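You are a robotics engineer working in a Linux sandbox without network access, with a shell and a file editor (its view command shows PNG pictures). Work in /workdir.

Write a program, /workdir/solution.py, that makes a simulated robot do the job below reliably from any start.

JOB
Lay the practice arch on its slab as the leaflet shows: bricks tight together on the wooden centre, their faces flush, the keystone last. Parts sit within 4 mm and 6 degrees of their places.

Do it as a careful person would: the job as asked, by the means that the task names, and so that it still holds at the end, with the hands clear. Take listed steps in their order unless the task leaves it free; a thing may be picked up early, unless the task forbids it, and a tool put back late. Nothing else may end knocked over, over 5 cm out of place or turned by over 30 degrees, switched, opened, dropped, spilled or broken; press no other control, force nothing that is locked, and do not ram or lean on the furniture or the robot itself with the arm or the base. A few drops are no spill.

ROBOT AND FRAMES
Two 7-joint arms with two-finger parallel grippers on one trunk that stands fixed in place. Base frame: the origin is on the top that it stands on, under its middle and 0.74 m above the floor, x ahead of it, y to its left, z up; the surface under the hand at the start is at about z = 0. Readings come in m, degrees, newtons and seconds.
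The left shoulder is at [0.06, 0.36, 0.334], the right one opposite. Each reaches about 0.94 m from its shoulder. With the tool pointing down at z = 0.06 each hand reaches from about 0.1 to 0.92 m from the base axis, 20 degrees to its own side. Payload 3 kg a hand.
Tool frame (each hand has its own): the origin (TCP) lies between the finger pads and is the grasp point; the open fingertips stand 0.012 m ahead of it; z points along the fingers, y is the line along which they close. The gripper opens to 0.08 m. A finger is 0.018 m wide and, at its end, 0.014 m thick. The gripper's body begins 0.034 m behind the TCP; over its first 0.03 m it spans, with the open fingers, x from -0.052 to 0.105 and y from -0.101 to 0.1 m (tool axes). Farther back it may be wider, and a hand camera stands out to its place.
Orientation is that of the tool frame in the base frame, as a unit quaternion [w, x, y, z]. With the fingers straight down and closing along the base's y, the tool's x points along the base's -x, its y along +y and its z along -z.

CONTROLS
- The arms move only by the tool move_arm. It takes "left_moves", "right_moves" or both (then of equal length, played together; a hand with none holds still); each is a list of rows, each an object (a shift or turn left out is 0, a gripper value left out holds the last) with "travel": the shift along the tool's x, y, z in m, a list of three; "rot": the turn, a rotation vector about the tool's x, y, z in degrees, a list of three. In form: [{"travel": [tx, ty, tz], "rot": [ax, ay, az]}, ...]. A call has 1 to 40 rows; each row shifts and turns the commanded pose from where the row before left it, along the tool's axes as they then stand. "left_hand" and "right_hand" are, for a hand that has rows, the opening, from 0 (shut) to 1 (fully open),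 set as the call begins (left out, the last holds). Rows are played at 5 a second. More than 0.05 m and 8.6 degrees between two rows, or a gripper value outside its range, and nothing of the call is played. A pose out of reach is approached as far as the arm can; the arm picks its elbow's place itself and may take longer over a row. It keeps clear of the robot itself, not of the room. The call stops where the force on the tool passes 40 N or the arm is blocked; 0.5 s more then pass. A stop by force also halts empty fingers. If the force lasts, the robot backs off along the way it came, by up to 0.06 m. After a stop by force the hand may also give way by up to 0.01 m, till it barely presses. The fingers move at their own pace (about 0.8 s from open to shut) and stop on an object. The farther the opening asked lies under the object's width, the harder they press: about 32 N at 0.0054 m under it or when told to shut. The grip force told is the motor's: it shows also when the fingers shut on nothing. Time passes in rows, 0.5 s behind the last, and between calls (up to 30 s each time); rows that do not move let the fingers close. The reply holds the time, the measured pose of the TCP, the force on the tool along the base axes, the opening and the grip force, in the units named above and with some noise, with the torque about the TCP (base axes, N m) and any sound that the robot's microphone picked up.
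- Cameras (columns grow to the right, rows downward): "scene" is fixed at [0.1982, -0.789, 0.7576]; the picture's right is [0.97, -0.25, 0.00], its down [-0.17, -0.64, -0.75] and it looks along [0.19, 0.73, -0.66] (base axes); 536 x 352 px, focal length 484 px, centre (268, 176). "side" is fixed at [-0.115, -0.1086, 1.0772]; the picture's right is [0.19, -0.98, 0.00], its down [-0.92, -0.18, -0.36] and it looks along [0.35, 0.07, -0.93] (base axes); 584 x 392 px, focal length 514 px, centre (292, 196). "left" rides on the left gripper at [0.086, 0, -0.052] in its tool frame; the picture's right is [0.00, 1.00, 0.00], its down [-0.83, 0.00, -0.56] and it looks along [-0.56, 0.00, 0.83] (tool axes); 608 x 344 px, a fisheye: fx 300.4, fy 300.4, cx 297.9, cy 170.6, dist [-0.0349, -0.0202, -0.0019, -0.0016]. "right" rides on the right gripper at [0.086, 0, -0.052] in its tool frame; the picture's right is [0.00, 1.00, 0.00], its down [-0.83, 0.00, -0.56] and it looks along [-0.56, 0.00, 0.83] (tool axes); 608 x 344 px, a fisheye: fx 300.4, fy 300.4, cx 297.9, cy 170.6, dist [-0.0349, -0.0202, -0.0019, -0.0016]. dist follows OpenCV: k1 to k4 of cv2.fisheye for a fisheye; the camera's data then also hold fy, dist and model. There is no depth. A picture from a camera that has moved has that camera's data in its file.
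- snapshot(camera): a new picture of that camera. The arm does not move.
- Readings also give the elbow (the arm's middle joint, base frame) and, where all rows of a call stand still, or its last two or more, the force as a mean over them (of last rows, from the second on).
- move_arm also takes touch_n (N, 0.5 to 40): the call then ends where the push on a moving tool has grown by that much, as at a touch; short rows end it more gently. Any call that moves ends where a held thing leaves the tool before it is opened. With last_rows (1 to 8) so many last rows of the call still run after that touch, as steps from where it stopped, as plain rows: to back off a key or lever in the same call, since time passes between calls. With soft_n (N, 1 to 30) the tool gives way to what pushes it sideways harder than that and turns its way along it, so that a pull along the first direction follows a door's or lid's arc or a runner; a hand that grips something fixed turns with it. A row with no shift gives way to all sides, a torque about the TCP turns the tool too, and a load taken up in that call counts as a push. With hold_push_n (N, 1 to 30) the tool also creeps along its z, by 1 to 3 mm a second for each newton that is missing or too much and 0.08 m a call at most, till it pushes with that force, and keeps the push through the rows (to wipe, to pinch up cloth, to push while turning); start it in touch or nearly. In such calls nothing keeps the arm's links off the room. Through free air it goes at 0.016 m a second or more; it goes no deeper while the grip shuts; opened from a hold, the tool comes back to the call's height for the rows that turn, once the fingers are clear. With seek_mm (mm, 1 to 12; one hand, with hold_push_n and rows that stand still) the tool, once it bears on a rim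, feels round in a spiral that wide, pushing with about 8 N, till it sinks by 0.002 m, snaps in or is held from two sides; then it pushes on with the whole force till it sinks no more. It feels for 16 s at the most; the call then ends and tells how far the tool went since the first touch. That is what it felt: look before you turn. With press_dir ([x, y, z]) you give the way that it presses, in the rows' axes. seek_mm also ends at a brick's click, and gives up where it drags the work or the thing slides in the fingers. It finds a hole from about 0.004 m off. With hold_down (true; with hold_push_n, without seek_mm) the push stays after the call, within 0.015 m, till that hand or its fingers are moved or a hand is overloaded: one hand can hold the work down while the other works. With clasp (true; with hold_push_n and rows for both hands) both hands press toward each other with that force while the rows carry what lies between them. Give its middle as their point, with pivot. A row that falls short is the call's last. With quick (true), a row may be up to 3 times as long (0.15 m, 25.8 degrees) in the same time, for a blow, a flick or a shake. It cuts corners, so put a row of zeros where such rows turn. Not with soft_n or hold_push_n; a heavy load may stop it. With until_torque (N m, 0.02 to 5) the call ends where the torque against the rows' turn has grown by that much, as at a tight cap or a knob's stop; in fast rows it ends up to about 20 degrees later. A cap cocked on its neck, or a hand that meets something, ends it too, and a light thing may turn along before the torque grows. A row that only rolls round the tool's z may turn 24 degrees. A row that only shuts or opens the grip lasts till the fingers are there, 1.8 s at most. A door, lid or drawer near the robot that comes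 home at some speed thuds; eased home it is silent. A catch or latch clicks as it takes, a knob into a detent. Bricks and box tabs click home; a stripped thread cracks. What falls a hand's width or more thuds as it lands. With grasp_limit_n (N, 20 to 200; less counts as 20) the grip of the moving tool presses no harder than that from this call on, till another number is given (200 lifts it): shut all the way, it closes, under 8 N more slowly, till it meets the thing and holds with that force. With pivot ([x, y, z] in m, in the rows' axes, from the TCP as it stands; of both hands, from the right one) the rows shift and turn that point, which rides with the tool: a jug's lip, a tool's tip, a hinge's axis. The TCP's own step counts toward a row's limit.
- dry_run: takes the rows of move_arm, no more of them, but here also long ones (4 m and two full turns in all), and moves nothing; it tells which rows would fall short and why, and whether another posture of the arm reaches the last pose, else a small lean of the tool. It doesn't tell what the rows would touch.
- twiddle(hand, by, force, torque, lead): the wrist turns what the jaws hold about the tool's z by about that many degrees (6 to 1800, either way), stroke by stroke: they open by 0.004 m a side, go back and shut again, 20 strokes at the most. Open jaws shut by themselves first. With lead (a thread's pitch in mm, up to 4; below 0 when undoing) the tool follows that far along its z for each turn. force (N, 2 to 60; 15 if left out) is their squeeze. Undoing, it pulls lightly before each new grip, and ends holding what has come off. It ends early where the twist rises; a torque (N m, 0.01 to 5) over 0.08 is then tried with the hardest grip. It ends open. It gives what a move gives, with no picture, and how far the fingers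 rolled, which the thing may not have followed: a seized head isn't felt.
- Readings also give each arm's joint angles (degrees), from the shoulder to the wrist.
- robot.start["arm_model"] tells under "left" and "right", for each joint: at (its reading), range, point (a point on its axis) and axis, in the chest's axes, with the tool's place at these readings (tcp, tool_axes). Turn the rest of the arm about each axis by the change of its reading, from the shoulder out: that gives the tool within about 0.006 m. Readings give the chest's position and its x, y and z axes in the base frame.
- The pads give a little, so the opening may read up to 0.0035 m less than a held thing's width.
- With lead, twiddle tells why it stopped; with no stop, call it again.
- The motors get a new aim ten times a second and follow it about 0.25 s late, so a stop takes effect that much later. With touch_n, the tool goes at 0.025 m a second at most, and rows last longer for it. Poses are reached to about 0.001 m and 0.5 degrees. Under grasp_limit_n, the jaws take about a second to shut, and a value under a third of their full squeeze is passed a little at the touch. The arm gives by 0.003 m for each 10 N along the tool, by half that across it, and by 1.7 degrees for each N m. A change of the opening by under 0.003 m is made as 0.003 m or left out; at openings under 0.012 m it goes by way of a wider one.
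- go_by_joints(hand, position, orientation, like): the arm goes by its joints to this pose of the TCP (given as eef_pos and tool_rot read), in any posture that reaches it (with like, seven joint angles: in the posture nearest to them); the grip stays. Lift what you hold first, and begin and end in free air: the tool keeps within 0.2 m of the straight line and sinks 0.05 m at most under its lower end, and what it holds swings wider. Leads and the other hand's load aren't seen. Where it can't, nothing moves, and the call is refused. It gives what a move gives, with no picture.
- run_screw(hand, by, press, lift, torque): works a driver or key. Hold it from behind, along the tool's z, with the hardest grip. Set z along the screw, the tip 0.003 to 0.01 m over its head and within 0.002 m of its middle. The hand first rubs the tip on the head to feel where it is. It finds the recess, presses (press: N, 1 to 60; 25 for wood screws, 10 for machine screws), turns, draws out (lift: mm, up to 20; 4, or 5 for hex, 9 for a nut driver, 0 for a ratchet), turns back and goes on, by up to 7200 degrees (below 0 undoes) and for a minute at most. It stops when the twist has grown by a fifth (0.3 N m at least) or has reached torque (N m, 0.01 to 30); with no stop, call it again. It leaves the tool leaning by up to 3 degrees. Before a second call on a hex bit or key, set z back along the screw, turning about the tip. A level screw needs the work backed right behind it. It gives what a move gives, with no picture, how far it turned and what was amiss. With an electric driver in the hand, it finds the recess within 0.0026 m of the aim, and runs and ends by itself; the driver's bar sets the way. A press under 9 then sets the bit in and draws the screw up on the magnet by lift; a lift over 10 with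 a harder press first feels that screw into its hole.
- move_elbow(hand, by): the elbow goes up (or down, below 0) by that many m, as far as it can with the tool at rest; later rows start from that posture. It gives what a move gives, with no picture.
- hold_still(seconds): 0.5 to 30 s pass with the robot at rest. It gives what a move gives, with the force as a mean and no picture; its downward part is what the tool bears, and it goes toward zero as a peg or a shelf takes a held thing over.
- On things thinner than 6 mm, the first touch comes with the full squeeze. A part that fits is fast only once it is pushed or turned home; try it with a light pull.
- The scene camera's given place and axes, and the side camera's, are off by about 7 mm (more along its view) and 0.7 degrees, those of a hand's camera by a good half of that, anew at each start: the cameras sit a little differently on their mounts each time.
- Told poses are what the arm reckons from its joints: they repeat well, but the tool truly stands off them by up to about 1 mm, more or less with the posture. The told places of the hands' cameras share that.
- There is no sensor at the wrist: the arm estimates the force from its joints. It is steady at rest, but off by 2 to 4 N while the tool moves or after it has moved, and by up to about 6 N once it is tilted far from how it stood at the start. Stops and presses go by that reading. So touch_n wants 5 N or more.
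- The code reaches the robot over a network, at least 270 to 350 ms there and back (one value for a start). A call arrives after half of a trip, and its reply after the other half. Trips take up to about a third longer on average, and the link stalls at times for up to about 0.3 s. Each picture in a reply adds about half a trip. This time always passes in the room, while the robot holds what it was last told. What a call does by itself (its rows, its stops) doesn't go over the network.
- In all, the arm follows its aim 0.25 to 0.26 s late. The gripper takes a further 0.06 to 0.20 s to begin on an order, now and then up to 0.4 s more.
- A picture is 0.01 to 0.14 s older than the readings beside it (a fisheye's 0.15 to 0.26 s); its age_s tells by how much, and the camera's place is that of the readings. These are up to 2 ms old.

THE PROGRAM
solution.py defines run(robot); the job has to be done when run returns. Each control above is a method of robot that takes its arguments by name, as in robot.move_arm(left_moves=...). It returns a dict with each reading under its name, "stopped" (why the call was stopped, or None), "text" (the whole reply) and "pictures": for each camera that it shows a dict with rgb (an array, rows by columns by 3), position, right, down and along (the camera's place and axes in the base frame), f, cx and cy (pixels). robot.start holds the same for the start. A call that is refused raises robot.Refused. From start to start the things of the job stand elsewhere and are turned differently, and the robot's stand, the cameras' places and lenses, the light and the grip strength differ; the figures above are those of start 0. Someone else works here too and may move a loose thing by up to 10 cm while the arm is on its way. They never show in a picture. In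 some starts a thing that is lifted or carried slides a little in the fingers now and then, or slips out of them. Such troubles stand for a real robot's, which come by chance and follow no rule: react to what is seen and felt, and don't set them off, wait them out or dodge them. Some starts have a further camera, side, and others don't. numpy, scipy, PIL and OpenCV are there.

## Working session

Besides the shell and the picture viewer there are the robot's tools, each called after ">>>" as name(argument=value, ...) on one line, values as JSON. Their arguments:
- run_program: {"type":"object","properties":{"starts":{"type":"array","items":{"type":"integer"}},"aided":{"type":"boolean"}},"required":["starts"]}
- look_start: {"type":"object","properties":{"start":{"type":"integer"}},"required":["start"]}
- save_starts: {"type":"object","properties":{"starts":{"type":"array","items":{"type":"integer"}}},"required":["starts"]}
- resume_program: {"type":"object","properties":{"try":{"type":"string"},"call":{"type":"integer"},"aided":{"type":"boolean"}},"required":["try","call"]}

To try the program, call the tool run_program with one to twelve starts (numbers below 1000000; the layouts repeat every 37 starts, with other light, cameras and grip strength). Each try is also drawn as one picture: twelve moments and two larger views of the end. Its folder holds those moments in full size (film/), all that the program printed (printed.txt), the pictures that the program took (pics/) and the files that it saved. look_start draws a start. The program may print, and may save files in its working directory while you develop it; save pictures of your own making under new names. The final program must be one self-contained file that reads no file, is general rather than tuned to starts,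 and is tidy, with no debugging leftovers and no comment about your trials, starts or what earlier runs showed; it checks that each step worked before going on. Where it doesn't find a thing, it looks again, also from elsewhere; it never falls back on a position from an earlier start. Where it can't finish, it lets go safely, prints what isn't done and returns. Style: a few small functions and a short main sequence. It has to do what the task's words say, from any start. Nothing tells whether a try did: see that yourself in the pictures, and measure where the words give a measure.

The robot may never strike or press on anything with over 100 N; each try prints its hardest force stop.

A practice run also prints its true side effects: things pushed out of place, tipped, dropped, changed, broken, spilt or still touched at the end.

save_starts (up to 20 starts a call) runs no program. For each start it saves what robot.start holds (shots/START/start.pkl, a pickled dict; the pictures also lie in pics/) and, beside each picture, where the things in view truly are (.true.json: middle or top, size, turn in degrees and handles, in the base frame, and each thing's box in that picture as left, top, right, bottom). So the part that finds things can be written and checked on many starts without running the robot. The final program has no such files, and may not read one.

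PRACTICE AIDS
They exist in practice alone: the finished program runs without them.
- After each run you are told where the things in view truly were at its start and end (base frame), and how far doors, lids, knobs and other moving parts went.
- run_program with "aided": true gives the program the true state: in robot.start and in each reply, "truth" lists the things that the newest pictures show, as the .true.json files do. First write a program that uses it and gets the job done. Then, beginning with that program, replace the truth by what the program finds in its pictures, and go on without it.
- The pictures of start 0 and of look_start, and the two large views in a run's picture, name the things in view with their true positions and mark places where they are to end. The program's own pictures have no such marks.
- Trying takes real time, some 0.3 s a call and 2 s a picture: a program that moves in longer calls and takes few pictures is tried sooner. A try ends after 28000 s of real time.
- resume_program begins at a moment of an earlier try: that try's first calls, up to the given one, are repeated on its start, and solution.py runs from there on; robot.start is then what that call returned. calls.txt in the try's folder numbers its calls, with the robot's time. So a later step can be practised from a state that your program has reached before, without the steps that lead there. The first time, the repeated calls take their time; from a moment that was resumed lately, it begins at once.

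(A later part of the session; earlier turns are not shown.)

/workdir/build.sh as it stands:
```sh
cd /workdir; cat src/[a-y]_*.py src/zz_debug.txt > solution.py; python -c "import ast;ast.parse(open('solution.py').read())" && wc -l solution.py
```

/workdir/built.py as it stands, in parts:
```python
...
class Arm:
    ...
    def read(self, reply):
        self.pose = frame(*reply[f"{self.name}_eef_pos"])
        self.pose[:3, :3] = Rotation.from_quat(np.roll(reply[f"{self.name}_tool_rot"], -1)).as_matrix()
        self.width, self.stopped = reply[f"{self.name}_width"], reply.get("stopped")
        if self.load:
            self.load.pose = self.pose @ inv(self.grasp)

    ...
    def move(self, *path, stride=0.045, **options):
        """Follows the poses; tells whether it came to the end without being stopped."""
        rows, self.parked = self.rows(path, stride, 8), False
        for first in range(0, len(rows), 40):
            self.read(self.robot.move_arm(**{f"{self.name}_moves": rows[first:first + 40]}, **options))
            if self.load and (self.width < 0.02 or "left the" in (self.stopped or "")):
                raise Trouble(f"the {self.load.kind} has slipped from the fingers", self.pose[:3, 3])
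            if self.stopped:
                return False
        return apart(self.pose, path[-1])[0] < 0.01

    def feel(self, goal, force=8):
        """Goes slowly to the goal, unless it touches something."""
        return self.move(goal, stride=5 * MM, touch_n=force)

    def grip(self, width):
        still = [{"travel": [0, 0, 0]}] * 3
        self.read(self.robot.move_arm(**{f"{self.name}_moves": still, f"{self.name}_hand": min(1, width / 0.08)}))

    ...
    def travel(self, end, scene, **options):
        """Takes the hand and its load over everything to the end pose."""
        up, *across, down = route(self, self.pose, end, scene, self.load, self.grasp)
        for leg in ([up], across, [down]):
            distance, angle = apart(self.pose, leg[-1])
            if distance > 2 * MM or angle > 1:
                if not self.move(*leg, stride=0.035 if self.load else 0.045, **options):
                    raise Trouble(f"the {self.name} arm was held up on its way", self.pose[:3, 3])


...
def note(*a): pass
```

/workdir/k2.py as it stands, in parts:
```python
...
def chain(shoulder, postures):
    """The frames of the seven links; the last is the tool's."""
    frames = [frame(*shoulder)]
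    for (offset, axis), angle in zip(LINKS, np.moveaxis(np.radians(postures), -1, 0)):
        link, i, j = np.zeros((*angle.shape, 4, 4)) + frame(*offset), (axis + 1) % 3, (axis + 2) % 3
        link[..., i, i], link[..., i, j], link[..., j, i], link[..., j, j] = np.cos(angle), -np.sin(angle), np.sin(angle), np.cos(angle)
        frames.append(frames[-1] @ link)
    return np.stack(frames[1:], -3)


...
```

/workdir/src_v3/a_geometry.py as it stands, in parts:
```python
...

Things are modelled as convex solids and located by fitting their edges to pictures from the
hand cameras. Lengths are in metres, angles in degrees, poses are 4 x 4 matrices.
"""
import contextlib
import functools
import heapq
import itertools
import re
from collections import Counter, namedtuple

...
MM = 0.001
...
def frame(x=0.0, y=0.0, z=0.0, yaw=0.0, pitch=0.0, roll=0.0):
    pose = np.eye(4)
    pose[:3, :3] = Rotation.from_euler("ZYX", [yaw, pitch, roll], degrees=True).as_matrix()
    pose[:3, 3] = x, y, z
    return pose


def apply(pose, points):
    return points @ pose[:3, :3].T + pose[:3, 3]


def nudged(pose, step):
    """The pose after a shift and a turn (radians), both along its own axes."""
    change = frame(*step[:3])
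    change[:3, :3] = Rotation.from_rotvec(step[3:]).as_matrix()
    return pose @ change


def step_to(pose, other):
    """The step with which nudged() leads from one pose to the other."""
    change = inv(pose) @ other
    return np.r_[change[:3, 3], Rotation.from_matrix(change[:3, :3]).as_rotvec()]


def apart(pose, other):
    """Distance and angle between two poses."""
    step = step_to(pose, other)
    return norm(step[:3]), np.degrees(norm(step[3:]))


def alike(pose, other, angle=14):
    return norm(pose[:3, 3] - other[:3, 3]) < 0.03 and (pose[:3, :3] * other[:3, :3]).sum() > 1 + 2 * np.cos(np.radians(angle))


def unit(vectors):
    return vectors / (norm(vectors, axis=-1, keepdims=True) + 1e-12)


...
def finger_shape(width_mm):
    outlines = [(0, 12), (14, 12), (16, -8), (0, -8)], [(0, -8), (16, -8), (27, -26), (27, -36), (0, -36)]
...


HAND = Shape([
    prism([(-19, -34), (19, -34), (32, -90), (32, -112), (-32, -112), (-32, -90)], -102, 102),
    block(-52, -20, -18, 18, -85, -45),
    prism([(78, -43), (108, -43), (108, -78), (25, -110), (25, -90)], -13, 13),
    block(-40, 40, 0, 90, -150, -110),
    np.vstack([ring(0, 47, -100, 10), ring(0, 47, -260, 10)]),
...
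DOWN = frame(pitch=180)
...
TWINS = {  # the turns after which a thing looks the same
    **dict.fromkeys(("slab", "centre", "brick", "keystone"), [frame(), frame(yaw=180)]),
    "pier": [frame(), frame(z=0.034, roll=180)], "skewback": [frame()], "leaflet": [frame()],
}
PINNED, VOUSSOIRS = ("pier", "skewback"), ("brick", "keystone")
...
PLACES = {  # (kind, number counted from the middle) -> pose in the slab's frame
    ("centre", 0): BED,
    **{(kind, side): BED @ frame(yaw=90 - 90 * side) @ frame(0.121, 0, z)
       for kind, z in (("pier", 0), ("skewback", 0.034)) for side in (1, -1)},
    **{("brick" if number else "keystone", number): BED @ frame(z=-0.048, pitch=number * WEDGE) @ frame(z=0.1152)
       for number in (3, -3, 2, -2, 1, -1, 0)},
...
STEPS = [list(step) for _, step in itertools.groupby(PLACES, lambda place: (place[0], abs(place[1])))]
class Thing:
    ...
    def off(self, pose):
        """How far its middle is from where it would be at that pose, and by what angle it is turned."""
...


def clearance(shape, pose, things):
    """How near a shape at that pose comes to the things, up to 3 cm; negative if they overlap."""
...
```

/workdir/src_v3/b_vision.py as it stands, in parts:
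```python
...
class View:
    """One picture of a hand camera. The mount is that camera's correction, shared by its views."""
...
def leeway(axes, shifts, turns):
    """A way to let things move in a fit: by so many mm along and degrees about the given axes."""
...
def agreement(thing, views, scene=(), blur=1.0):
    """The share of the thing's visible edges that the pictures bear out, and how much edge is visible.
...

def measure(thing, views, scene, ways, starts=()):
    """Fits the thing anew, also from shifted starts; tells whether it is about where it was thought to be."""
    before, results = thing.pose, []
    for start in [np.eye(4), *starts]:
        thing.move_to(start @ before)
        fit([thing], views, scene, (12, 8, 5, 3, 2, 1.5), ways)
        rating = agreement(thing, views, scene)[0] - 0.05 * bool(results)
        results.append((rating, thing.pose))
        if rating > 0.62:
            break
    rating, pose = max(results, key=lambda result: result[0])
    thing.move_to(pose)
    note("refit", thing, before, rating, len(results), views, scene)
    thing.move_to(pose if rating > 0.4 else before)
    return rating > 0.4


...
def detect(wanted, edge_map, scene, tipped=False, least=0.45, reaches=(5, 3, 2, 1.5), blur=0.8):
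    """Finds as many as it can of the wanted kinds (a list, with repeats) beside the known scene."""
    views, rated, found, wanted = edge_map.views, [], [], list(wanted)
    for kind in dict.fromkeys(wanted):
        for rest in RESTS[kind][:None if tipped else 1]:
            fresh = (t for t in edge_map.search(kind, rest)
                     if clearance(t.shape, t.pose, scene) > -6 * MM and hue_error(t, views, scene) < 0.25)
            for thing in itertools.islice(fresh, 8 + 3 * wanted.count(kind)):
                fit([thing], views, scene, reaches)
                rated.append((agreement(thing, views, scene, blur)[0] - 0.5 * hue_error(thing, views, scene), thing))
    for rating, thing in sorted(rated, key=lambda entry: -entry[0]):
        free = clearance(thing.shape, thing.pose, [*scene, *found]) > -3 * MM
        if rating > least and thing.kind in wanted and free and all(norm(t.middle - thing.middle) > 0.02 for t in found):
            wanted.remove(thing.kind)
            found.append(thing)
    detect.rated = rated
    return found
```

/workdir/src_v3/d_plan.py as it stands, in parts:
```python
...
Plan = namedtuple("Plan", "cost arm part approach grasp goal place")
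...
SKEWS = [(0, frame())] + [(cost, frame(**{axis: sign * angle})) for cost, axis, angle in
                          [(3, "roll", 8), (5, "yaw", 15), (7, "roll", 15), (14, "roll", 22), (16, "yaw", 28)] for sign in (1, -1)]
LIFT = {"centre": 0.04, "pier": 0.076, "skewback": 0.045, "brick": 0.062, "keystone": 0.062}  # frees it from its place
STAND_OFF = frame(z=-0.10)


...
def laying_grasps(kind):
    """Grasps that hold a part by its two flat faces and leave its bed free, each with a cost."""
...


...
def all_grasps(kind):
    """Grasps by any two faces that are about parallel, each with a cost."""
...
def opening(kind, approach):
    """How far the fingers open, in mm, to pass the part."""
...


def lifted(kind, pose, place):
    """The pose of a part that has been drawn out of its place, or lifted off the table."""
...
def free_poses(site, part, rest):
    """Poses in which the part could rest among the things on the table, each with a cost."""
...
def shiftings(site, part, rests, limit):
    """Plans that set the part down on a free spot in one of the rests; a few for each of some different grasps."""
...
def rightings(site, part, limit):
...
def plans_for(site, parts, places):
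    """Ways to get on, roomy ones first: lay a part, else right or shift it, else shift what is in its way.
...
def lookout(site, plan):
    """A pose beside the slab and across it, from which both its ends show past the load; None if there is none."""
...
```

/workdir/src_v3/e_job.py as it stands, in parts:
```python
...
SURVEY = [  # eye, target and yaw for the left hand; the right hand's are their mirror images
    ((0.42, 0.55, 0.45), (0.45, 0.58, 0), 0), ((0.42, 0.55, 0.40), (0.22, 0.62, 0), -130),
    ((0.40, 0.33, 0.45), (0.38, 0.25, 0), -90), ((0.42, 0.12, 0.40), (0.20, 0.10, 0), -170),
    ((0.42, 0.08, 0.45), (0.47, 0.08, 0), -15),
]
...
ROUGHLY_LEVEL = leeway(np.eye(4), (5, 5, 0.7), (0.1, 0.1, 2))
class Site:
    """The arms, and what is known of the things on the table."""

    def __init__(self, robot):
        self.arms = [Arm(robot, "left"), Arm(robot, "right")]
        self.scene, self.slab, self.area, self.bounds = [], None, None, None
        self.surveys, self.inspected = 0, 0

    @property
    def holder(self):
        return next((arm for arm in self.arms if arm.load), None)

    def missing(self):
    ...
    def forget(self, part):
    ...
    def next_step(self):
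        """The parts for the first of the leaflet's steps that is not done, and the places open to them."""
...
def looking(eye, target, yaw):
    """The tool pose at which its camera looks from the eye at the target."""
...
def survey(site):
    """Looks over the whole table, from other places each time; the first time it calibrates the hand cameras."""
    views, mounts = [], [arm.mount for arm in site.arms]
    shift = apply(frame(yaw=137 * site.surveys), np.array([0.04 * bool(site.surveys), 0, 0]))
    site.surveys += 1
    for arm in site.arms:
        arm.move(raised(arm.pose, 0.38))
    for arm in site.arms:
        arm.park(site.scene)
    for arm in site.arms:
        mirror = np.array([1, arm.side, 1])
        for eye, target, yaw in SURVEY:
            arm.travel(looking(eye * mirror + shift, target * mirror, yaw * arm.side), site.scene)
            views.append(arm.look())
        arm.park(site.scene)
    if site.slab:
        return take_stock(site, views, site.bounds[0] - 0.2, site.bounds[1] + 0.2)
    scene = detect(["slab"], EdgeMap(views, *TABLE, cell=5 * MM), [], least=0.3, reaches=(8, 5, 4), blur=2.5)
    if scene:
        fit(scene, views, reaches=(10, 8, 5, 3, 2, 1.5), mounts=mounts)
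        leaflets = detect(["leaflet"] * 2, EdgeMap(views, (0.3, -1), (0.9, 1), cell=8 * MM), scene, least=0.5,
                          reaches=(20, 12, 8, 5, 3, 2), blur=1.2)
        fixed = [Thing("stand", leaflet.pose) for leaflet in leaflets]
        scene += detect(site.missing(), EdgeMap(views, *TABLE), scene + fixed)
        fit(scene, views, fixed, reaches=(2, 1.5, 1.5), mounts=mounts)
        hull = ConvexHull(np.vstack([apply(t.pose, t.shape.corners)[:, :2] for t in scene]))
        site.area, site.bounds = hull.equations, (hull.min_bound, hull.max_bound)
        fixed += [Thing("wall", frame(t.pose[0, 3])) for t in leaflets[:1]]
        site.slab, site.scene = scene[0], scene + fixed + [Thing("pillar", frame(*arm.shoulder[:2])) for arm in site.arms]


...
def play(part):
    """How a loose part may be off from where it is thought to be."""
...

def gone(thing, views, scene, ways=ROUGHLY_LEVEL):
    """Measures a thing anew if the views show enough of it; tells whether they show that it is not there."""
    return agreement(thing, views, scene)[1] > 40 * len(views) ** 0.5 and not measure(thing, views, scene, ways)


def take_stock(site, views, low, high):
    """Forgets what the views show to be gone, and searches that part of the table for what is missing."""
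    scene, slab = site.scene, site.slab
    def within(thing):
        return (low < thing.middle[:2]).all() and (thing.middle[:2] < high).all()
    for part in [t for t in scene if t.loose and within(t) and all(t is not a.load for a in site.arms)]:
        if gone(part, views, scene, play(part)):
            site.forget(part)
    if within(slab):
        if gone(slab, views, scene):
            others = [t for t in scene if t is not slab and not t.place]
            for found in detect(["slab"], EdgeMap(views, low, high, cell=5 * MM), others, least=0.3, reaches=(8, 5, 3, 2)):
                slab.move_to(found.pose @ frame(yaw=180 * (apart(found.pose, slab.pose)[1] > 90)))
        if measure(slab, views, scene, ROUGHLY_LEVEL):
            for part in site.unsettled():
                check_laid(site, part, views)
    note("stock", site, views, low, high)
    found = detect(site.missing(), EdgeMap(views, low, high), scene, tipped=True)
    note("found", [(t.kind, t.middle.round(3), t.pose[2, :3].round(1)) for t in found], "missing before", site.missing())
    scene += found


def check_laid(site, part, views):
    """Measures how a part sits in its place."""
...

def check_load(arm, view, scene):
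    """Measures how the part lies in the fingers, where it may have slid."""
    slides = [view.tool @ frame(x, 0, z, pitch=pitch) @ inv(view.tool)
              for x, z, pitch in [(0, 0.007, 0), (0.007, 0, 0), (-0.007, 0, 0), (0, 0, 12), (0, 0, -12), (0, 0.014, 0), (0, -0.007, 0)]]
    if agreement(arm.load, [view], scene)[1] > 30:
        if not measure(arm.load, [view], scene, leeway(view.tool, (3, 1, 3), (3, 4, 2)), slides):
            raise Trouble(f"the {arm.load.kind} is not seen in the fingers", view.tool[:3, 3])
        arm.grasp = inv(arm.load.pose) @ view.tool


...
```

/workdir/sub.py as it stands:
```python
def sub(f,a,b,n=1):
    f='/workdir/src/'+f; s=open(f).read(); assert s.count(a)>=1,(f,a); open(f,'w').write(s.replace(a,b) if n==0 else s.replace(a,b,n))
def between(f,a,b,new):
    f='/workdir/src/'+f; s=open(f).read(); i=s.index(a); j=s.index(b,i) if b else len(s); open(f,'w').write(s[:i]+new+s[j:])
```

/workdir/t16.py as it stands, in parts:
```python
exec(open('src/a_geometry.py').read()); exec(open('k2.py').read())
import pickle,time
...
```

```bash
cd /workdir && cat > src/c_arm.py <<'P'


# ---------------------------------------------------------------- the arms' build

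LINKS = [  # each joint's place in the link before it, and the number of its axis
    ((0, 0, 0), 2), ((0, 0, 0), 1), ((0, 0, 0.316), 2), ((0.0825, 0, 0), 1), ((-0.0825, 0, 0.384), 2), ((0, 0, 0), 1),
    ((-0.088, 0, 0.207), 2),
]
BALLS = np.array([  # link, x, y, z and radius, in mm, of the balls that make up an arm
    (0, 0, 0, -290, 80), (0, 0, 0, -230, 70), (0, 0, 0, -170, 62), (0, 0, -10, -110, 60), (0, 0, -45, -55, 56), (0, 0, -72, 0, 58),
    (1, 0, 0, 0, 56), (1, 0, 72, 0, 58), (1, 0, 45, 55, 56), (1, 0, 10, 120, 60), (1, 0, 0, 190, 60),
    (2, 0, 0, -70, 60), (2, 82, 55, 0, 58), (3, 0, -55, 0, 58), (3, -82, 0, 90, 60),
    (4, 0, 0, -225, 58), (4, 0, 50, -175, 50), (4, 0, 85, -110, 36), (4, 0, 85, -55, 42), (4, 0, 75, 0, 56),
    (5, 0, 0, 0, 55), (5, -88, 20, 0, 56), (5, -88, 0, 60, 48),
    (6, 0, 0, -115, 47), (6, 0, 58, -130, 32), (6, 0, 72, -85, 34), (6, 0, -72, -85, 34), (6, 0, 82, -52, 21), (6, 0, -82, -52, 21),
    (6, 90, 0, -60, 22), (6, 0, 38, -10, 18), (6, 0, -38, -10, 18),
])
RADII, BASE, FOREARM, LOWER_ARM = BALLS[:, 4] * MM, slice(0, 11), slice(12, 23), slice(15, None)
SWINGS = np.radians([0, 8, -8, 18, -18, 30, -30, 45, -45, 60, -60])[:, None]  # of the wrist round the tool
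STOPS = np.array([(-135, -55, -162, 38, -162, -22, -207), (135, 97, 162, 173, 162, 177, 117)])
SLACK = (30, 25, 30, 14, 40, 40, 30)  # how far from its stops a joint is at ease
PARKED = np.array([45, -15, -95, 135, -10, 45, -45])


def dot(a, b):
    return (a * b).sum(-1, keepdims=True)


def tightness(gap, easy):
    """A cost that rises from 0 at an easy gap to 8 at none, and steeply from there on."""
    share = np.maximum(0, 1 - gap / easy)
    return 8 * share ** 2 + 1000 * np.maximum(0, share - 1)


def gap_between(centres, radii, others, other_radii):
    """The least gap between two sets of balls."""
    squares = dot(centres, centres) + (dot(others, others) - 2 * others @ centres.swapaxes(-1, -2)).swapaxes(-1, -2)
    return (np.sqrt(abs(squares)) - radii[:, None] - other_radii).min((-2, -1))


def gap_to(things, centres, radii):
    """A lower bound of the gap between a set of balls and the things or the table."""
    distance = centres[..., 2].copy()
    for thing in things:
        bound = norm(centres - thing.middle, axis=-1) - thing.shape.radius
        near = bound < radii + 0.06
        local = apply(inv(thing.pose), centres[near])
        bound[near] = np.maximum(bound[near], np.min([(local @ p[:, :3].T + p[:, 3]).max(1) for p in thing.shape.planes], 0))
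        distance = np.minimum(distance, bound)
    return (distance - radii).min(-1)


class Linkage:
    """An arm's kinematics. Its methods take whole arrays of postures (joint readings) or of tool poses."""

    def __init__(self, side):
        self.side, self.shoulder = side, np.array([0.06, 0.36 * side, 0.334])
        self.signs = np.array([-side if axis == 2 else 1 for _, axis in LINKS])

    @functools.cached_property
    def neighbour(self):
        """The balls of the other arm, which is parked while this one moves."""
        return Linkage(-self.side).balls(PARKED)

    def chain(self, postures):
        """The frames of the seven links; the last is the tool's."""
        frames = [frame(*self.shoulder)]
        for (offset, axis), angle in zip(LINKS, np.moveaxis(np.radians(postures * self.signs), -1, 0)):
            link, i, j = np.zeros((*angle.shape, 4, 4)) + frame(*offset), (axis + 1) % 3, (axis + 2) % 3
            link[..., i, i] = link[..., j, j] = np.cos(angle)
            link[..., j, i], link[..., i, j] = np.sin(angle), -np.sin(angle)
            frames.append(frames[-1] @ link)
        return np.stack(frames[1:], -3)

    def balls(self, postures):
        frames = self.chain(postures)[..., :3, :]
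        spots = (np.c_[BALLS[:, 1:4] * MM, np.ones(len(BALLS))][BALLS[:, 0] == link] for link in range(7))
        return np.concatenate([spot @ frames[..., link, :, :].swapaxes(-1, -2) for link, spot in enumerate(spots)], -2)

    @np.errstate(invalid="ignore", divide="ignore")
    def postures(self, poses):
        """For each pose an elbow-up posture for each of the SWINGS; NaN where there is none."""
        x, y, z, place = np.moveaxis(poses[..., None, :3, :], -1, 0)
        hub = place - self.shoulder - 0.207 * z
        back = unit(dot(hub, z) * z - hub)
        back = np.cos(SWINGS) * back + np.sin(SWINGS) * np.cross(z, back)
        reach, line = norm(hub + 0.088 * back, axis=-1, keepdims=True), unit(hub + 0.088 * back)
        (upper, lower), kinks = np.hypot(0.0825, [0.316, 0.384]), np.arctan2(0.0825, [0.316, 0.384])
        elbow = np.arccos((reach ** 2 - upper ** 2 - lower ** 2) / (2 * upper * lower)) + kinks.sum()
        slant = np.arccos((reach ** 2 + lower ** 2 - upper ** 2) / (2 * reach * lower)) + kinks[1]
        bend = np.arctan2(-dot(line, back), dot(line, z)) - np.arccos(np.cos(slant) / np.hypot(dot(line, back), dot(line, z)))
        forearm = np.cos(bend) * z - np.sin(bend) * back
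        inner = unit(dot(line, forearm) * forearm - line)
        hinge, upper_arm = np.cross(forearm, inner), np.cos(elbow) * forearm - np.sin(elbow) * inner
        rise = np.cross(upper_arm, hinge)[..., 2:]
        east, north, up = np.split(upper_arm, 3, -1)
        angles = [np.arctan2(rise * north, rise * east), np.sign(rise) * np.arccos(up), np.arctan(hinge[..., 2:] / rise), elbow,
                  np.arctan2(-dot(np.cross(z, back), inner), dot(np.cross(z, back), hinge)), bend,
                  np.arctan2(-dot(back, y), dot(back, x))]
        middle = STOPS.mean(0)
        return (np.degrees(np.concatenate(angles, -1)) * self.signs - middle + 180) % 360 - 180 + middle

    def strain(self, postures, scene=()):
        """A cost for how near the joints are to their stops, the arm to the robot itself, and the forearm to things."""
        costs = tightness(np.minimum(postures - STOPS[0], STOPS[1] - postures), SLACK).sum(-1)
        possible = costs < 100
        balls = self.balls(postures[possible])
        lower = balls[:, LOWER_ARM], RADII[LOWER_ARM]
        own, other = gap_between(*lower, balls[:, BASE], RADII[BASE]), gap_between(*lower, self.neighbour[BASE], RADII[BASE])
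        trunk = (norm(lower[0][..., :2], axis=-1) - lower[1]).min(-1, initial=1)
        room = gap_to(scene, balls[:, FOREARM], RADII[FOREARM])
        costs[possible] += sum(tightness(gap, 0.035) for gap in (own - 0.004, other - 0.018, trunk - 0.03, room - 0.008))
        return np.where(possible, costs + (postures[..., 4] / 90) ** 2, np.inf)

    def raised(self, posture, height):
        """A posture like that one, with the tool lifted to the height as far as the joints allow."""
        goal = self.chain(posture)[6]
        goal[2, 3] = max(goal[2, 3], height)
        for share in (0.3, 0.5, 1):
            here, *probes = self.chain(posture + np.eye(8, 7, -1))[:, 6]
            slopes = np.array([step_to(here, probe) for probe in probes]).T
            posture = np.clip(posture + share * np.linalg.lstsq(slopes, step_to(here, goal), rcond=0.01)[0], *STOPS)
        return posture

    def drawn_in(self, posture, share):
        """The posture that share of the way to one in which the hand is high up, at half reach."""
        x, y, _ = self.chain(posture)[5, :3, 3] - self.shoulder
        bearing = np.clip(-self.side * np.degrees(np.arctan2(y, x)), -70, 60)
        return posture + share * ((bearing, -10, 0, 130, 0, 60, posture[6]) - posture)


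def spaced(path, strides):
    """Postures along the path, after its first, that are at most the strides apart in each joint."""
    return np.vstack([np.linspace(a, b, int(max(abs(b - a) / strides)) + 2)[1:] for a, b in zip(path, path[1:])])


# ---------------------------------------------------------------- moving

class Trouble(Exception):
    """A step did not go as meant; the spot, if any, is where to look for what has changed."""

    def __init__(self, what, spot=None, lost=None):
        super().__init__(what)
        self.spot, self.lost = spot, lost


class Arm(Linkage):
    def __init__(self, robot, name):
        super().__init__(1 if name == "left" else -1)
        self.robot, self.name, self.other = robot, name, None
        self.mount, self.load, self.grasp, self.failed = np.zeros(6), None, None, []
        self.read(robot.start)

    @property
    def parked(self):
        return abs(self.posture - PARKED).max() < 20

    def read(self, reply):
        self.pose, self.posture = frame(*reply[f"{self.name}_eef_pos"]), np.array(reply[f"{self.name}_joint angles"])
        self.pose[:3, :3] = Rotation.from_quat(np.roll(reply[f"{self.name}_tool_rot"], -1)).as_matrix()
        self.width, self.stopped = reply[f"{self.name}_width"], reply.get("stopped")
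        if self.load:
            self.load.pose = self.pose @ inv(self.grasp)
            if self.width < 0.02 or "left the" in (self.stopped or ""):
                lost, self.load = self.load, None
                raise Trouble(f"the {lost.kind} has slipped from the fingers", lost.middle, lost)

    def move(self, goal, stride=0.02, **options):
        """Goes straight to the goal; tells whether it got there."""
        distance, angle = apart(self.pose, goal)
        count, rows, here = min(40, int(max(distance / stride, angle / 8)) + 1), [], self.pose
        shift, spin = (goal - here)[:3, 3] / count, step_to(here, goal)[3:] / count
        for _ in range(count):
            step = np.r_[shift @ here[:3, :3], spin]
            rows.append({"travel": step[:3].tolist(), "rot": np.degrees(spin).tolist()})
            here = nudged(here, step)
        self.read(self.robot.move_arm(**{f"{self.name}_moves": rows}, **options))
        return not self.stopped and apart(self.pose, goal)[0] < 6 * MM

    def feel(self, goal, force=8):
        """Goes slowly to the goal, unless it touches something."""
        return self.move(goal, stride=5 * MM, touch_n=force)

    def grip(self, width):
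        still = [{"travel": [0, 0, 0]}] * 3
        self.read(self.robot.move_arm(**{f"{self.name}_moves": still, f"{self.name}_hand": min(1, width / 0.08)}))

    def look(self):
        self.read(self.robot.hold_still(seconds=0.5))
        view = View(self.robot.snapshot(camera=self.name)["pictures"][self.name], self.mount, self.width)
        self.pose = view.tool
        if self.load:
            self.load.pose = self.pose @ inv(self.grasp)
            view.carried[self.load] = Thing(self.load.kind, self.load.pose)
        return view

    def has_failed(self, pose):
        return any(alike(pose, other) for other in self.failed)

    def hazard(self, postures, scene):
        """A cost for how near the arm, with its hand and load, comes to things in these postures."""
        centres, radii = self.balls(postures)[:, LOWER_ARM], RADII[LOWER_ARM]
        if self.load:
            points, tools = apply(inv(self.grasp), self.load.shape.probes[::5]), self.chain(postures)[:, 6]
            centres = np.hstack([centres, points @ tools[:, :3, :3].swapaxes(1, 2) + tools[:, None, :3, 3]])
            radii = np.r_[radii, np.zeros(len(points))]
        bottoms = centres[..., 2] - radii
        low = tightness(bottoms.min(1), 0.14) / 4 + ((centres[..., 0] + radii > 0.54) & (bottoms < 0.29)).any(1)
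        return low + tightness(gap_to([t for t in scene if t is not self.load], centres, radii) - 0.005, 0.04)

    def route(self, end, scene):
        """Postures that lead to the end one, raised and drawn in as far as is needed to pass over everything."""
        routes = []
        for height in np.arange(0.12, 0.35, 0.055):
            ups = [self.raised(posture, height) for posture in (self.posture, end)]
            for share in (0, 0.3, 0.6, 1):
                path = [self.posture, ups[0], *(self.drawn_in(up, share) for up in ups), ups[1], end]
                path = [a for a, b in zip(path, path[1:]) if a is self.posture or abs(a - b).max() > 3] + [end]
                steps = spaced(path, (3, 3, 3, 3, 6, 6, 10))
                costs = 0.2 + 0.3 * np.minimum(self.strain(steps), 60) + self.hazard(steps, scene)
                routes.append((costs.sum() + 2 * len(path), path))
        return min(routes, key=lambda route: route[0])[1]

    def travel(self, end, scene):
        """Goes by the joints to the end posture, once the other arm is parked."""
        if end is not PARKED:
            self.other.park(scene)
        path = self.route(end, scene)
        note("route", self, path, scene)
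        for posture in spaced(path, (70, 70, 70, 70, 90, 90, 360)):
            if abs(posture - self.posture).max() > 0.3:
                self.go(posture, self.chain(end)[6])

    def go(self, posture, aim):
        pose = self.chain(posture)[6]
        place, turn = pose[:3, 3].tolist(), np.roll(Rotation.from_matrix(pose[:3, :3]).as_quat(), 1).tolist()
        try:
            self.read(self.robot.go_by_joints(hand=self.name, position=place, orientation=turn, like=posture.tolist()))
        except self.robot.Refused as refusal:
            self.failed.append(aim)
            raise Trouble(f"the {self.name} arm finds no way") from refusal
        if self.stopped:
            self.failed.append(aim)
            raise Trouble(f"the {self.name} arm was held up on its way", self.pose[:3, 3])

    def park(self, scene):
        if not self.parked:
            self.travel(PARKED, scene)

    def easiest(self, poses, scene):
        """What it costs to pass the poses with one and the same swing, and the posture at the first of them."""
        postures = self.postures(np.array(poses))
        costs = self.strain(postures, scene).max(0)
        return costs.min(), postures[0, costs.argmin()]

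    def go_to_one(self, poses, costs, scene):
        """Goes to whichever of the poses is cheapest, with the strain and hazard counted in; tells whether one would do."""
        postures = self.postures(np.array(poses))
        costs = self.strain(postures) + np.array([c + 99 * self.has_failed(pose) for c, pose in zip(costs, poses)])[:, None]
        postures, costs = postures[costs < 30], costs[costs < 30]
        costs = costs + 3 * self.hazard(postures, scene)
        if costs.min(initial=30) < 30:
            self.travel(postures[(costs + abs(postures - self.posture).max(1) / 150).argmin()], scene)
        return costs.min(initial=30) < 30
P
python - <<'P'
import sys; sys.path.insert(0,'/workdir')
from sub import *
between('d_plan.py','SKEWS = ','LIFT = ','''SKEWS = [(0, frame())] + [(cost, frame(**{axis: sign * angle})) for sign in (1, -1) for cost, axis, angle in [
    (3, "roll", 8), (5, "yaw", 15), (7, "roll", 15), (10, "yaw", 25), (14, "roll", 22), (18, "yaw", 35)]]
''')
between('d_plan.py','def crowding(','def free_poses(','''def taking(plan):
    return plan.part.pose, plan.approach, plan.part.place


def leaving(plan):
    return plan.goal, plan.grasp, plan.place


def passage(kind, pose, grasp, place):
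    """The tool's poses as it takes or leaves a part: from where it stands off, in to the part, to where that is lifted."""
    return [pose @ grasp @ frame(z=-back) for back in (0.1, 0.06, 0.03, 0)] + [lifted(kind, pose, place) @ grasp]


def over_table(tools):
    """How far hand and fingers stay over the table."""
    corners = np.vstack([HAND.corners, finger_shape(54).corners])
    return (tools[..., 2, :3] @ corners.T).min(-1) + tools[..., 2, 3] - 1.5 * MM


def crowding(arm, part, pose, grasp, place, scene):
    """A cost for how narrowly arm and hand pass things as they take or leave the part at that pose."""
    poses, others = passage(part.kind, pose, grasp, place), [t for t in scene if t is not part]
    fingers = finger_shape(opening(part.kind, grasp))
    body = min(apply(poses[3], HAND.corners)[:, 2].min(), clearance(HAND, poses[3], [Thing(part.kind, pose)]))
    tips = apply(poses[3], fingers.corners)[:, 2].min()
    if arm.has_failed(poses[0]) or arm.has_failed(poses[4]) or (
            pose is not part.pose and clearance(part.shape, pose, [t for t in others if t.loose]) < 0):
        return np.inf
    for tool in poses[3::-1] + poses[4:]:
        body, tips = min(body, clearance(HAND, tool, others)), min(tips, clearance(fingers, tool, others))
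        if body < 2 * MM or tips < 0:
            return np.inf
    return max(0, 3 - body / 0.005) ** 2 + max(0, 2 - tips / 0.002) ** 2 + arm.easiest(poses, others)[0] / 2


def within_reach(plans, end, limit):
    """Those of the plans that stay under the limit with the arm's strain at that end counted in."""
    for arm in dict.fromkeys(plan.arm for plan in plans):
        own = [plan for plan in plans if plan.arm is arm]
        tools, numbers = np.unique([np.matmul(*end(plan)[:2]) for plan in own], axis=0, return_inverse=True)
        costs = np.where((tools[:, 2, 2] < -0.42) & (over_table(tools) > 0), 6 * (1 + tools[:, 2, 2]), np.inf)
        costs[costs < limit] += arm.strain(arm.postures(tools[costs < limit])).min(-1) / 2
        yield from (plan._replace(cost=plan.cost + cost) for plan, cost in zip(own, costs[numbers.ravel()]) if plan.cost + cost < limit)


def ranked(plans, ends, scene, limit):
    """Those of the plans that stay under the limit with reach and room at these ends counted in, the cheapest first."""
    for end in ends:
        plans = list(within_reach(plans, end, limit))
    heap, known = sorted((plan.cost, number, 0, plan) for number, plan in enumerate(plans)), {}
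    while heap and heap[0][0] < limit:
        cost, number, passed, plan = heapq.heappop(heap)
        if passed == len(ends):
            yield plan._replace(cost=cost)
            continue
        pose, grasp, place = ends[passed](plan)
        key = plan.arm, (pose @ grasp).tobytes()
        if key not in known:
            known[key] = crowding(plan.arm, plan.part, pose, grasp, place, scene)
        heapq.heappush(heap, (cost + known[key], number, passed + 1, plan))


def holds(site, part, grasps, limit):
    """Plans, still without a goal, to take the part with one of the grasps or to keep hold of it."""
    if arm := site.holder:
        return [Plan(0, arm, part, arm.grasp, twin @ arm.grasp, None, None) for twin in TWINS[part.kind]]
    approaches = ((cost, grasp, twin @ grasp) for twin in TWINS[part.kind] for cost, grasp in grasps)
    return [Plan(cost + extra, arm, part, approach @ skew, grasp, None, None)
            for cost, grasp, approach in approaches if part.pose[2] @ approach[:, 2] < -0.3
            for extra, skew in (SKEWS[:1] if part.place else SKEWS) if cost + extra < limit for arm in site.arms]


def layings(site, parts, places, limit):
    """Plans that take one of the parts straight to one of the places."""
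    goals = {place: site.slab.pose @ PLACES[place] for place in places}
    plans = [plan._replace(goal=goals[place], place=place) for part in parts for place in places
             for plan in holds(site, part, laying_grasps(part.kind), limit) if abs(plan.grasp[1, 1]) > 0.9]
    return ranked(plans, [leaving] if site.holder else [leaving, taking], site.scene, limit)


''')
between('d_plan.py','def shiftings(','def rightings(','''def shiftings(site, part, rests, limit):
    """Plans that set the part down on a free spot in one of the rests; a few for each of some different grasps."""
    for rest in rests:
        grasps = [(cost, grasp) for cost, grasp in all_grasps(part.kind) if rest[2] @ grasp[:, 2] < -0.42 and over_table(rest @ grasp) > 0]
        goals, taken = None, []
        for take in ranked(holds(site, part, grasps, limit), [] if site.holder else [taking], site.scene, limit):
            if not any(arm is take.arm and alike(grasp, take.approach, 25) for arm, grasp in taken):
                goals = goals or list(free_poses(site, part, rest))
                plans = [take._replace(cost=take.cost + cost, goal=goal) for cost, goal in goals]
                yield from itertools.islice(ranked(plans, [leaving], site.scene, limit), 0, 18, 3)
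                taken.append((take.arm, take.approach))
            if len(taken) == 6:
                break


''')
between('d_plan.py','def lookout(',None,'')
s=open('/workdir/src/d_plan.py').read().rstrip()+'\n'; open('/workdir/src/d_plan.py','w').write(s)
P
cat t9.py; cat dev.py | head -60
```

```text
from dev import *
import sys
class FakeRobot:
    def __init__(s,n): s.start=pickle.load(open(f'shots/{n}/start.pkl','rb'))
def make_site(s):
    T=true_things(truth(s)); site=Site(FakeRobot(s)); mov=[t for t in T if t.kind!='leaflet']; L=[t for t in T if t.kind=='leaflet']
    site.slab=mov[0]; h=ConvexHull(np.vstack([apply(t.pose,t.shape.corners)[:,:2] for t in mov])); site.area=h.equations; site.bounds=h.min_bound,h.max_bound
    site.scene=mov+[Thing('stand',t.pose) for t in L]+[Thing('wall',frame(L[0].pose[0,3]))]+[Thing('pillar',frame(*a.shoulder[:2])) for a in site.arms]
    return site
def describe(p):
    skew=round(min(apart(t @ p.grasp, p.approach)[1] for t in TWINS[p.part.kind]))
    tilt=np.degrees(np.arccos(min(1,-(p.part.pose@p.approach)[2,2])))
    d=f'{p.part.kind[0]}{p.arm.name[0].upper()}{p.cost:.0f}'+(f's{skew}' if skew else '')+(f't{tilt:.0f}' if tilt>35 else '')
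    return d if p.place else f'[{d} {"xyz"[abs(p.grasp[:3,1]).argmax()]} r{p.part.rest}>{Thing(p.part.kind,p.goal).rest}]'
def step(site):
    parts,places=site.next_step()
    if not places: return None
    kind=places[0][0]
    if not parts:
        t=Thing(kind,site.slab.pose@PLACES[places[0]]); t.place=places[0]; site.scene.append(t); site.slab.riders.append(t); return '(unseen)'
    p=next(plans_for(site,parts,places),None)
    if p is None:
        out=f'**{kind}{parts[0].pose[:2,3]}r{parts[0].rest}>{places}**'; p=Plan(0,None,parts[0],None,None,site.slab.pose@PLACES[places[0]],places[0])
    else: out=describe(p)
    p.part.pose,p.part.place=p.goal,p.place
    if p.place: site.slab.riders.append(p.part)
    return out
def play(site):
    out=[]
    while len(out)<25 and (o:=step(site)): out.append(o)
    return out
if __name__=='__main__':
  for s in (map(int,sys.argv[1:]) if len(sys.argv)>1 else range(37)):
    t0=time.time(); out=play(make_site(s)); print(s,round(time.time()-t0),' '.join(o for o in out if len(o)>4 or int(o[2:])>7),flush=True)
import os, glob, pickle, time, numpy as np, json, re
src=''.join(open(f).read() for f in sorted(glob.glob('/workdir/src/[a-z]_*.py')))
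src+='\ndef note(*a): pass\n'
if not os.path.exists('/workdir/built.py') or open('/workdir/built.py').read()!=src: open('/workdir/built.py','w').write(src)
from built import *
from truthlib import truth
np.set_printoptions(precision=2,suppress=True,linewidth=180)
NAME={'arch slab':'slab','arch centre':'centre','pier brick':'pier','skewback':'skewback','arch brick':'brick','keystone':'keystone','leaflet':'leaflet'}
def true_things(T):
    return [Thing(NAME[t['name']],frame(*t['centre'][:2],0,t['yaw']+(90 if t['name']=='leaflet' else 0))) for t in T if t['name'] in NAME]
def survey_views(s):
    L=pickle.load(open(f'/workdir/runs/007_start{s}/log.pkl','rb')); M={'left':np.zeros(6),'right':np.zeros(6)}
    return [View(l['pic'],M[l['hand']],.08) for l in L],M,L
def draw(view,things,reach=2,z=3,scene=None):
    im=cv2.resize(view.lens['rgb'][...,::-1],None,fx=z,fy=z,interpolation=cv2.INTER_CUBIC)
    for t in things:
        e=find_edges(view,t,things if scene is None else scene,reach)
        for u,o,w in zip(view.project(e.points)[0],e.offset,e.weight):
            cv2.circle(im,tuple(np.round((u+.5)*z-.5).astype(int)),1,(255,0,0) if w<.2 else (0,255,0) if abs(o)<.6 else (0,0,255),-1)
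    return im
def yaw_of(T): return np.degrees(np.arctan2(T[1,0],T[0,0]))
def load_run(d):
    L=pickle.load(open(f'/workdir/runs/{d}/log.pkl','rb')); out=[]
    for v in L['views']:
        p=dict(v['pic']); p['rgb']=cv2.imdecode(p['rgb'],1)
        w=View(p,L['mounts'][v['hand']].copy(),v['reading'][v['hand']+'_width']); w.log=v; out.append(w)
    return out
def fitted(view,which=2):
    T={}
    for f in view.log.get('fits',[]):
        T[f[0]]=Thing(f[0],f[which])
        for i,(k,p) in enumerate(f[3]): T[(k,i)]=Thing(k,p)
    return list(T.values())
def show(d,ns,z=2,name='v/a.png',reach=2):
    V=load_run(d); ims=[draw(V[n],fitted(V[n]),reach=reach,z=z) for n in ns]
    cv2.imwrite('/workdir/'+name,np.vstack(ims))
```

```bash
cd /workdir && python - <<'P'
from sub import *
f='e_job.py'
between(f,'    def __init__(self, robot):','    @property\n    def holder','''    def __init__(self, robot):
        self.arms = left, right = Arm(robot, "left"), Arm(robot, "right")
        left.other, right.other = right, left
        self.scene = [Thing("wall", frame(0.57))] + [Thing("pillar", frame(*arm.shoulder[:2])) for arm in self.arms]
        self.slab, self.area, self.bounds = None, None, None
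        self.doubts = []  # spots where things may have changed
        self.surveys, self.inspected = 0, 0

''')
between(f,'    for arm in site.arms:\n        arm.move(raised','    if site.slab:\n        return take_stock','''    for arm in site.arms:
        mirror = np.array([1, arm.side, 1])
        arm.failed.clear()
        for eye, target, yaw in SURVEY:
            if arm.go_to_one([looking(eye * mirror + shift, target * mirror, yaw * arm.side)], [0], site.scene):
                views.append(arm.look())
''')
between(f,'        fixed += [Thing("wall"','def play(','''        site.slab, site.scene = scene[0], site.scene + scene + fixed
        site.scene[0].pose = frame(max([t.pose[0, 3] for t in leaflets], default=0.6))


def look_around(site, spot):
    """Looks at the spot from three sides, if it can with the arm that is loaded or else nearer, and takes stock."""
    views, spot = [], np.array([*spot[:2], 0.03])
    for bearing in (60, 180, 300):
        eyes = [apply(frame(*spot, yaw=bearing + swing), np.array([0.13, 0, height])) for swing in (0, 35, -35) for height in (0.3, 0.4)]
        poses = [looking(eye, spot, yaw) for eye in eyes for yaw in range(0, 360, 30)]
        for arm in sorted(site.arms, key=lambda arm: norm(spot - arm.shoulder) - 9 * bool(arm.load)):
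            if arm.go_to_one(poses, [10 * pose[2, 3] for pose in poses], site.scene):
                views.append(arm.look())
                break
    site.doubts = [other for other in site.doubts if norm(other[:2] - spot[:2]) > 0.08]
    if views:
        take_stock(site, views, spot[:2] - 0.25, spot[:2] + 0.25)


''')
between(f,'def gone(','def take_stock','''def gone(thing, views, scene, ways=ROUGHLY_LEVEL, least=0.4):
    """Measures a thing anew if the views show enough of it; tells whether they show that it is not there."""
    return agreement(thing, views, scene)[1] > 40 * len(views) ** 0.5 and not measure(thing, views, scene, ways, least=least)


''')
sub('b_vision.py','ways, starts=()):','ways, starts=(), least=0.4):')
sub('b_vision.py','rating > 0.4','rating > least',0)
between(f,'def check_load(',None,'''SLIDES = [frame(x * MM, 0, z * MM, pitch=pitch) for x, z, pitch in [
    (0, 7, 0), (7, 0, 0), (-7, 0, 0), (0, 0, 12), (0, 0, -12), (0, 14, 0), (0, -7, 0), (0, 7, 25), (0, 7, -25), (0, 0, 40), (0, 0, -40)]]


def check_load(arm, view, scene):
    """Measures how the part lies in the fingers, where it may have slid."""
    if agreement(arm.load, [view], scene)[1] > 30:
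        starts = [view.tool @ slide @ inv(view.tool) for slide in SLIDES]
        arm.unseen = 0 if measure(arm.load, [view], scene, leeway(view.tool, (3, 1, 3), (3, 4, 2)), starts) else arm.unseen + 1
        arm.grasp = inv(arm.load.pose) @ view.tool
        if arm.unseen > 1:
            raise Trouble(f"the {arm.load.kind} is not seen in the fingers", view.tool[:3, 3])


def pick(site, plan):
    _, arm, part, approach, grasp = plan[:5]
    scene, views, poses = site.scene, [], passage(part.kind, *taking(plan))
    arm.grip(opening(part.kind, approach) * MM)
    arm.travel(arm.easiest(poses, scene)[1], scene)
    for stand_off in (frame(z=-0.04), frame()):
        views.append(arm.look())
        if not measure(part, views, scene, play(part)):
            raise Trouble(f"the {part.kind} is no longer where it was", part.middle)
        if not arm.feel(part.pose @ approach @ stand_off):
            raise arm.fail(poses[0], f"the hand did not get to the {part.kind}", part.middle)
    arm.grip(0)
    if arm.width < 0.02:
        raise Trouble(f"the fingers missed the {part.kind}", part.middle)
    arm.load, arm.grasp, arm.unseen, above = part, grasp, 0, lifted(part.kind, part.pose, part.place) @ approach
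    if part.place:
        part.place = None
        site.slab.riders.remove(part)
    if not arm.move(above) and arm.stopped:
        raise arm.fail(poses[0], f"the {part.kind} did not come up", part.middle)
    check_load(arm, arm.look(), scene)


def carry(site, plan, goal):
    """Takes the load to where it is just clear of its goal."""
    arm, part = plan.arm, plan.part
    distance, angle = apart(arm.grasp, plan.grasp)
    if (distance > 5 * MM or angle > 6) and crowding(arm, part, goal, arm.grasp, plan.place, site.scene) > 45:
        raise Trouble(f"the {part.kind} is not held as planned")
    cost, posture = arm.easiest(passage(part.kind, goal, arm.grasp, plan.place)[::-1], site.scene)
    if cost == np.inf:
        raise arm.fail(lifted(part.kind, goal, plan.place) @ plan.grasp, f"the {part.kind}'s goal is out of reach")
    arm.travel(posture, site.scene)


def let_go(arm, width):
    arm.load = None
    arm.grip(width)
    arm.move(arm.pose @ frame(z=-0.1), stride=0.025)


def set_down(site, plan):
    arm, part = plan.arm, plan.part
    carry(site, plan, plan.goal)
    check_load(arm, arm.look(), site.scene)
    above = arm.pose
    arm.feel(plan.goal @ arm.grasp)
    if part.off(plan.goal)[0] > 4 * MM:
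        raise arm.fail(above, f"the {part.kind} did not get down to the table", part.middle)
    let_go(arm, (opening(part.kind, arm.grasp) + 2) * MM)
    part.pose = plan.goal
    if gone(part, [arm.look()], site.scene):
        raise Trouble(f"the {part.kind} did not stay where it was put", part.middle)


def put_away(site, arm):
    """Lowers the load, however it is held, onto a free spot and lets go."""
    part, spots = arm.load, list(free_poses(site, arm.load, np.eye(4)))
    if spots:
        arm.go_to_one([frame(z=0.15) @ pose @ DOWN for _, pose in spots], [3 * cost for cost, _ in spots], site.scene)
    arm.feel(frame(z=0.016 - arm.pose[2, 3]) @ arm.pose)
    let_go(arm, 0.08)
    site.forget(part)
    site.doubts.append(arm.pose[:3, 3])


def take_aim(site, arm, views, ways, least):
    """Adds a view, and measures the load and the slab in the same pictures."""
    views.append(arm.look())
    check_load(arm, views[-1], site.scene)
    if gone(site.slab, views, site.scene, ways, least):
        raise Trouble("the slab is no longer where it was", site.slab.middle)


def lay(site, plan):
    arm, part, slab, place = plan.arm, plan.part, site.slab, PLACES[plan.place]
    if arm.go_to_one(slab.pose @ LOOKOUTS, LOOKOUT_COSTS, site.scene):
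        take_aim(site, arm, [], ROUGHLY_LEVEL, 0.4)
    carry(site, plan, slab.pose @ place)
    above, views = arm.pose, []
    for height in (LIFT[part.kind] - 0.008 if part.kind in PINNED else 0.012, -0.5 * MM):
        take_aim(site, arm, views, leeway(np.eye(4), (2, 2, 0.7), (0.1, 0.1, 0.3)), 0.25)
        note("aim", part, slab.pose @ place)
        arm.feel(slab.pose @ place @ frame(z=height) @ arm.grasp, 10)
    for force in (12, 15, 20):
        x, y, height = step_to(slab.pose @ place, part.pose)[:3]
        if height > 1.5 * MM:
            note("NOTE", "short", part.kind, (np.array([x, y, height]) * 1000).round(1))
            arm.feel(slab.pose @ place @ frame(x, y, -0.5 * MM) @ arm.grasp, force)
    note("seated", part, slab.pose @ place)
    part.lays += 1
    if step_to(slab.pose @ place, part.pose)[2] > 3 * MM:
        arm.move(above)
        arm.failed += [above] * (part.lays > 1)
        raise Trouble(f"the {part.kind} did not go home", slab.middle)
    let_go(arm, (opening(part.kind, arm.grasp) + 2) * MM)
    part.place = plan.place
    slab.riders.append(part)
    views = [arm.look()]
    measure(slab, views, site.scene, ROUGHLY_LEVEL)
    check_laid(site, part, views)
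    if part.askew or part not in site.scene:
        raise Trouble(f"the {part.kind} does not sit right", slab.middle)


# ---------------------------------------------------------------- the job

def free_hands(site):
    """Draws empty hands back from whatever they are at, and puts a load away if it is not known how it is held."""
    for arm in site.arms:
        if arm.load:
            arm.grip(0)
            if arm.unseen > 1:
                put_away(site, arm)
        elif arm.pose[2, 3] < 0.18:
            arm.grip(max(arm.width + 0.002, 0.056))
            arm.move(arm.pose @ frame(z=-0.05))


def advance(site):
    """Does the next thing that is to be done; tells whether there was one."""
    parts, places = site.next_step() if site.slab else ([], [None])
    if site.slab and places in ([], STEPS[-1]) and site.inspected != len(site.slab.riders):
        site.inspected = len(site.slab.riders)
        site.doubts.append(site.slab.middle)
    if site.slab and site.doubts:
        free_hands(site)
        look_around(site, site.doubts[-1])
        return True
    if not places:
        return False
    plan = next(plans_for(site, parts, places), None) if parts or site.holder else None
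    note("plan", plan)
    if not plan:
        if site.surveys > 4:
            return False
        if site.holder:
            put_away(site, site.holder)
        survey(site)
        return True
    if site.holder:
        plan.arm.grasp = plan.grasp
    else:
        pick(site, plan)
    (lay if plan.place else set_down)(site, plan)
    return True


def withdraw(site):
    if site.holder:
        put_away(site, site.holder)
    free_hands(site)
    for arm in site.arms:
        arm.park(site.scene)


def keep_at(site, action, rounds):
    """Repeats the action as long as it has more to do or runs into trouble."""
    for _ in range(rounds):
        try:
            if not action(site):
                return
        except Trouble as trouble:
            print(trouble)
            note("TROUBLE", trouble)
            site.doubts += [] if trouble.spot is None else [trouble.spot]
            if trouble.lost:
                site.forget(trouble.lost)


def run(robot):
    site = Site(robot)
    for arm in site.arms:
        arm.move(frame(z=0.38 - arm.pose[2, 3]) @ arm.pose, stride=0.04)
    keep_at(site, advance, 120)
    keep_at(site, withdraw, 4)
    laid = [part.place for part in site.slab.riders if not part.askew] if site.slab else []
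    undone = [f"{kind} {number:+d}" for kind, number in PLACES if (kind, number) not in laid]
    print("Not laid: " + ", ".join(undone) if undone else "The arch is laid.")
''')
sub(f,'SLIDES = [','''LOOKOUT_COSTS, LOOKOUTS = zip(*(  # tool poses beside the slab and across it, from which both its ends show past a load
    (abs(abs(yaw) - 90) / 30 + 15 * (height - aside), frame(yaw=yaw) @ frame(-aside, 0, height) @ DOWN)
    for yaw in (90, -90, 60, -60, 120, -120) for aside in (0.12, 0.06, 0) for height in (0.17, 0.21, 0.25, 0.29)))
SLIDES = [''')
f='c_arm.py'
sub(f,'''        self.mount, self.load, self.grasp, self.failed = np.zeros(6), None, None, []
''','''        self.mount, self.load, self.grasp = np.zeros(6), None, None
        self.unseen, self.failed = 0, []  # looks in a row that missed the load; poses from which a step failed
''')
sub(f,'''    def has_failed(self''','''    def fail(self, pose, what, spot=None):
        self.failed.append(pose)
        return Trouble(what, spot)

    def has_failed(self''')
between(f,'''            self.failed.append(aim)
            raise Trouble(f"the {self.name} arm finds''','    def park','''            raise self.fail(aim, f"the {self.name} arm finds no way") from refusal
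        if self.stopped:
            raise self.fail(aim, f"the {self.name} arm was held up on its way", self.pose[:3, 3])

''')
sub('d_plan.py','STAND_OFF = frame(z=-0.10)\n','')
sub('d_plan.py','arm.easiest(poses, others)','arm.easiest(poses, scene)')
sub('c_arm.py','costs = self.strain(postures, scene).max(0)','costs = self.strain(postures, [t for t in scene if t is not self.load]).max(0)')
sub('a_geometry.py','import contextlib\n',''); sub('a_geometry.py','import re\n','')
sub('zz_debug.txt','''    elif what == "stock":''','''    elif what == "route":
        arm, path = a[:2]; steps = spaced(path, (3, 3, 3, 3, 6, 6, 10))
        _say("route", arm.name, len(path), "strain %.0f hazard %.0f" % (arm.strain(steps).max(), arm.hazard(steps, a[2]).max()), path[-1].round().astype(int))
    elif what == "stock":''')
sub('zz_debug.txt','''np.round(r[h + "_joint angles"]).astype(int), "elbow z", r[h + "_elbow"][2])''','''np.round(r[h + "_joint angles"]).astype(int))
                elif name == "go_by_joints" and abs(np.array(r[h + "_joint angles"]) - k["like"]).max() > 12:
                    _say("NOTE posture", np.round(k["like"]).astype(int), np.round(r[h + "_joint angles"]).astype(int))''')
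sub('zz_debug.txt','''            r = getattr(self._r, name)(**k)
''','''            try:
                r = getattr(self._r, name)(**k)
            except self.Refused as e:
                _STATE["n"] += 1
                _say("NOTE refused", name, e, np.round(k.get("like", 0)).astype(int))
                raise
''')
sub('zz_debug.txt','len(_TROUBLES) > 3 and len(set(_TROUBLES[-4:])) == 1 or len(_TROUBLES) > 24','len(_TROUBLES) > 4 and len(set(_TROUBLES[-5:])) == 1 and "slipped" not in _TROUBLES[-1] or len(_TROUBLES) > 30')
sub('zz_debug.txt','_PLANS.count(_PLANS[-1]) > 5 or _time.time() - _T0 > 3000','_PLANS.count(_PLANS[-1]) > 7 or _time.time() - _T0 > 3600')
P
sed -i "s/site=Site(FakeRobot(s));/site=Site(FakeRobot(s)); [setattr(a,'posture',PARKED) for a in site.arms];/" t9.py
sh build.sh; export OMP_NUM_THREADS=1; (timeout 550 python t9.py 2 17 20 5 13 > v/o1.txt 2>&1 &) ; timeout 550 python t9.py 0 1 3 4 6 7 8 9 ; cat v/o1.txt
```

```text
1428 solution.py
0 10 cR4s8 pL9 bL17s15
1 8 pR10
3 6 cR9s8 pR11 bL8s8 bR17s8t41
4 9 pR16s8 [bR7t50 x r0>0] bR18s8t41
6 19 cL4s8 pL14s8 bL12s15 bL14s15
7 7 pL9
8 7 pL9 sR17t56 bR13s8
9 9 pL11s8
2 39 pR9s8 [pL16s8t41 y r0>0] sR20s15t35 [kR14s15 x r0>0]
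17 13 cR4s8 pL8 [sR19s25 y r0>0] bR11s15
20 15 cL3s8 pR11 [pR7s8 y r0>0] pR20s8 [sR11s8t41 y r0>0] bL8s15
```

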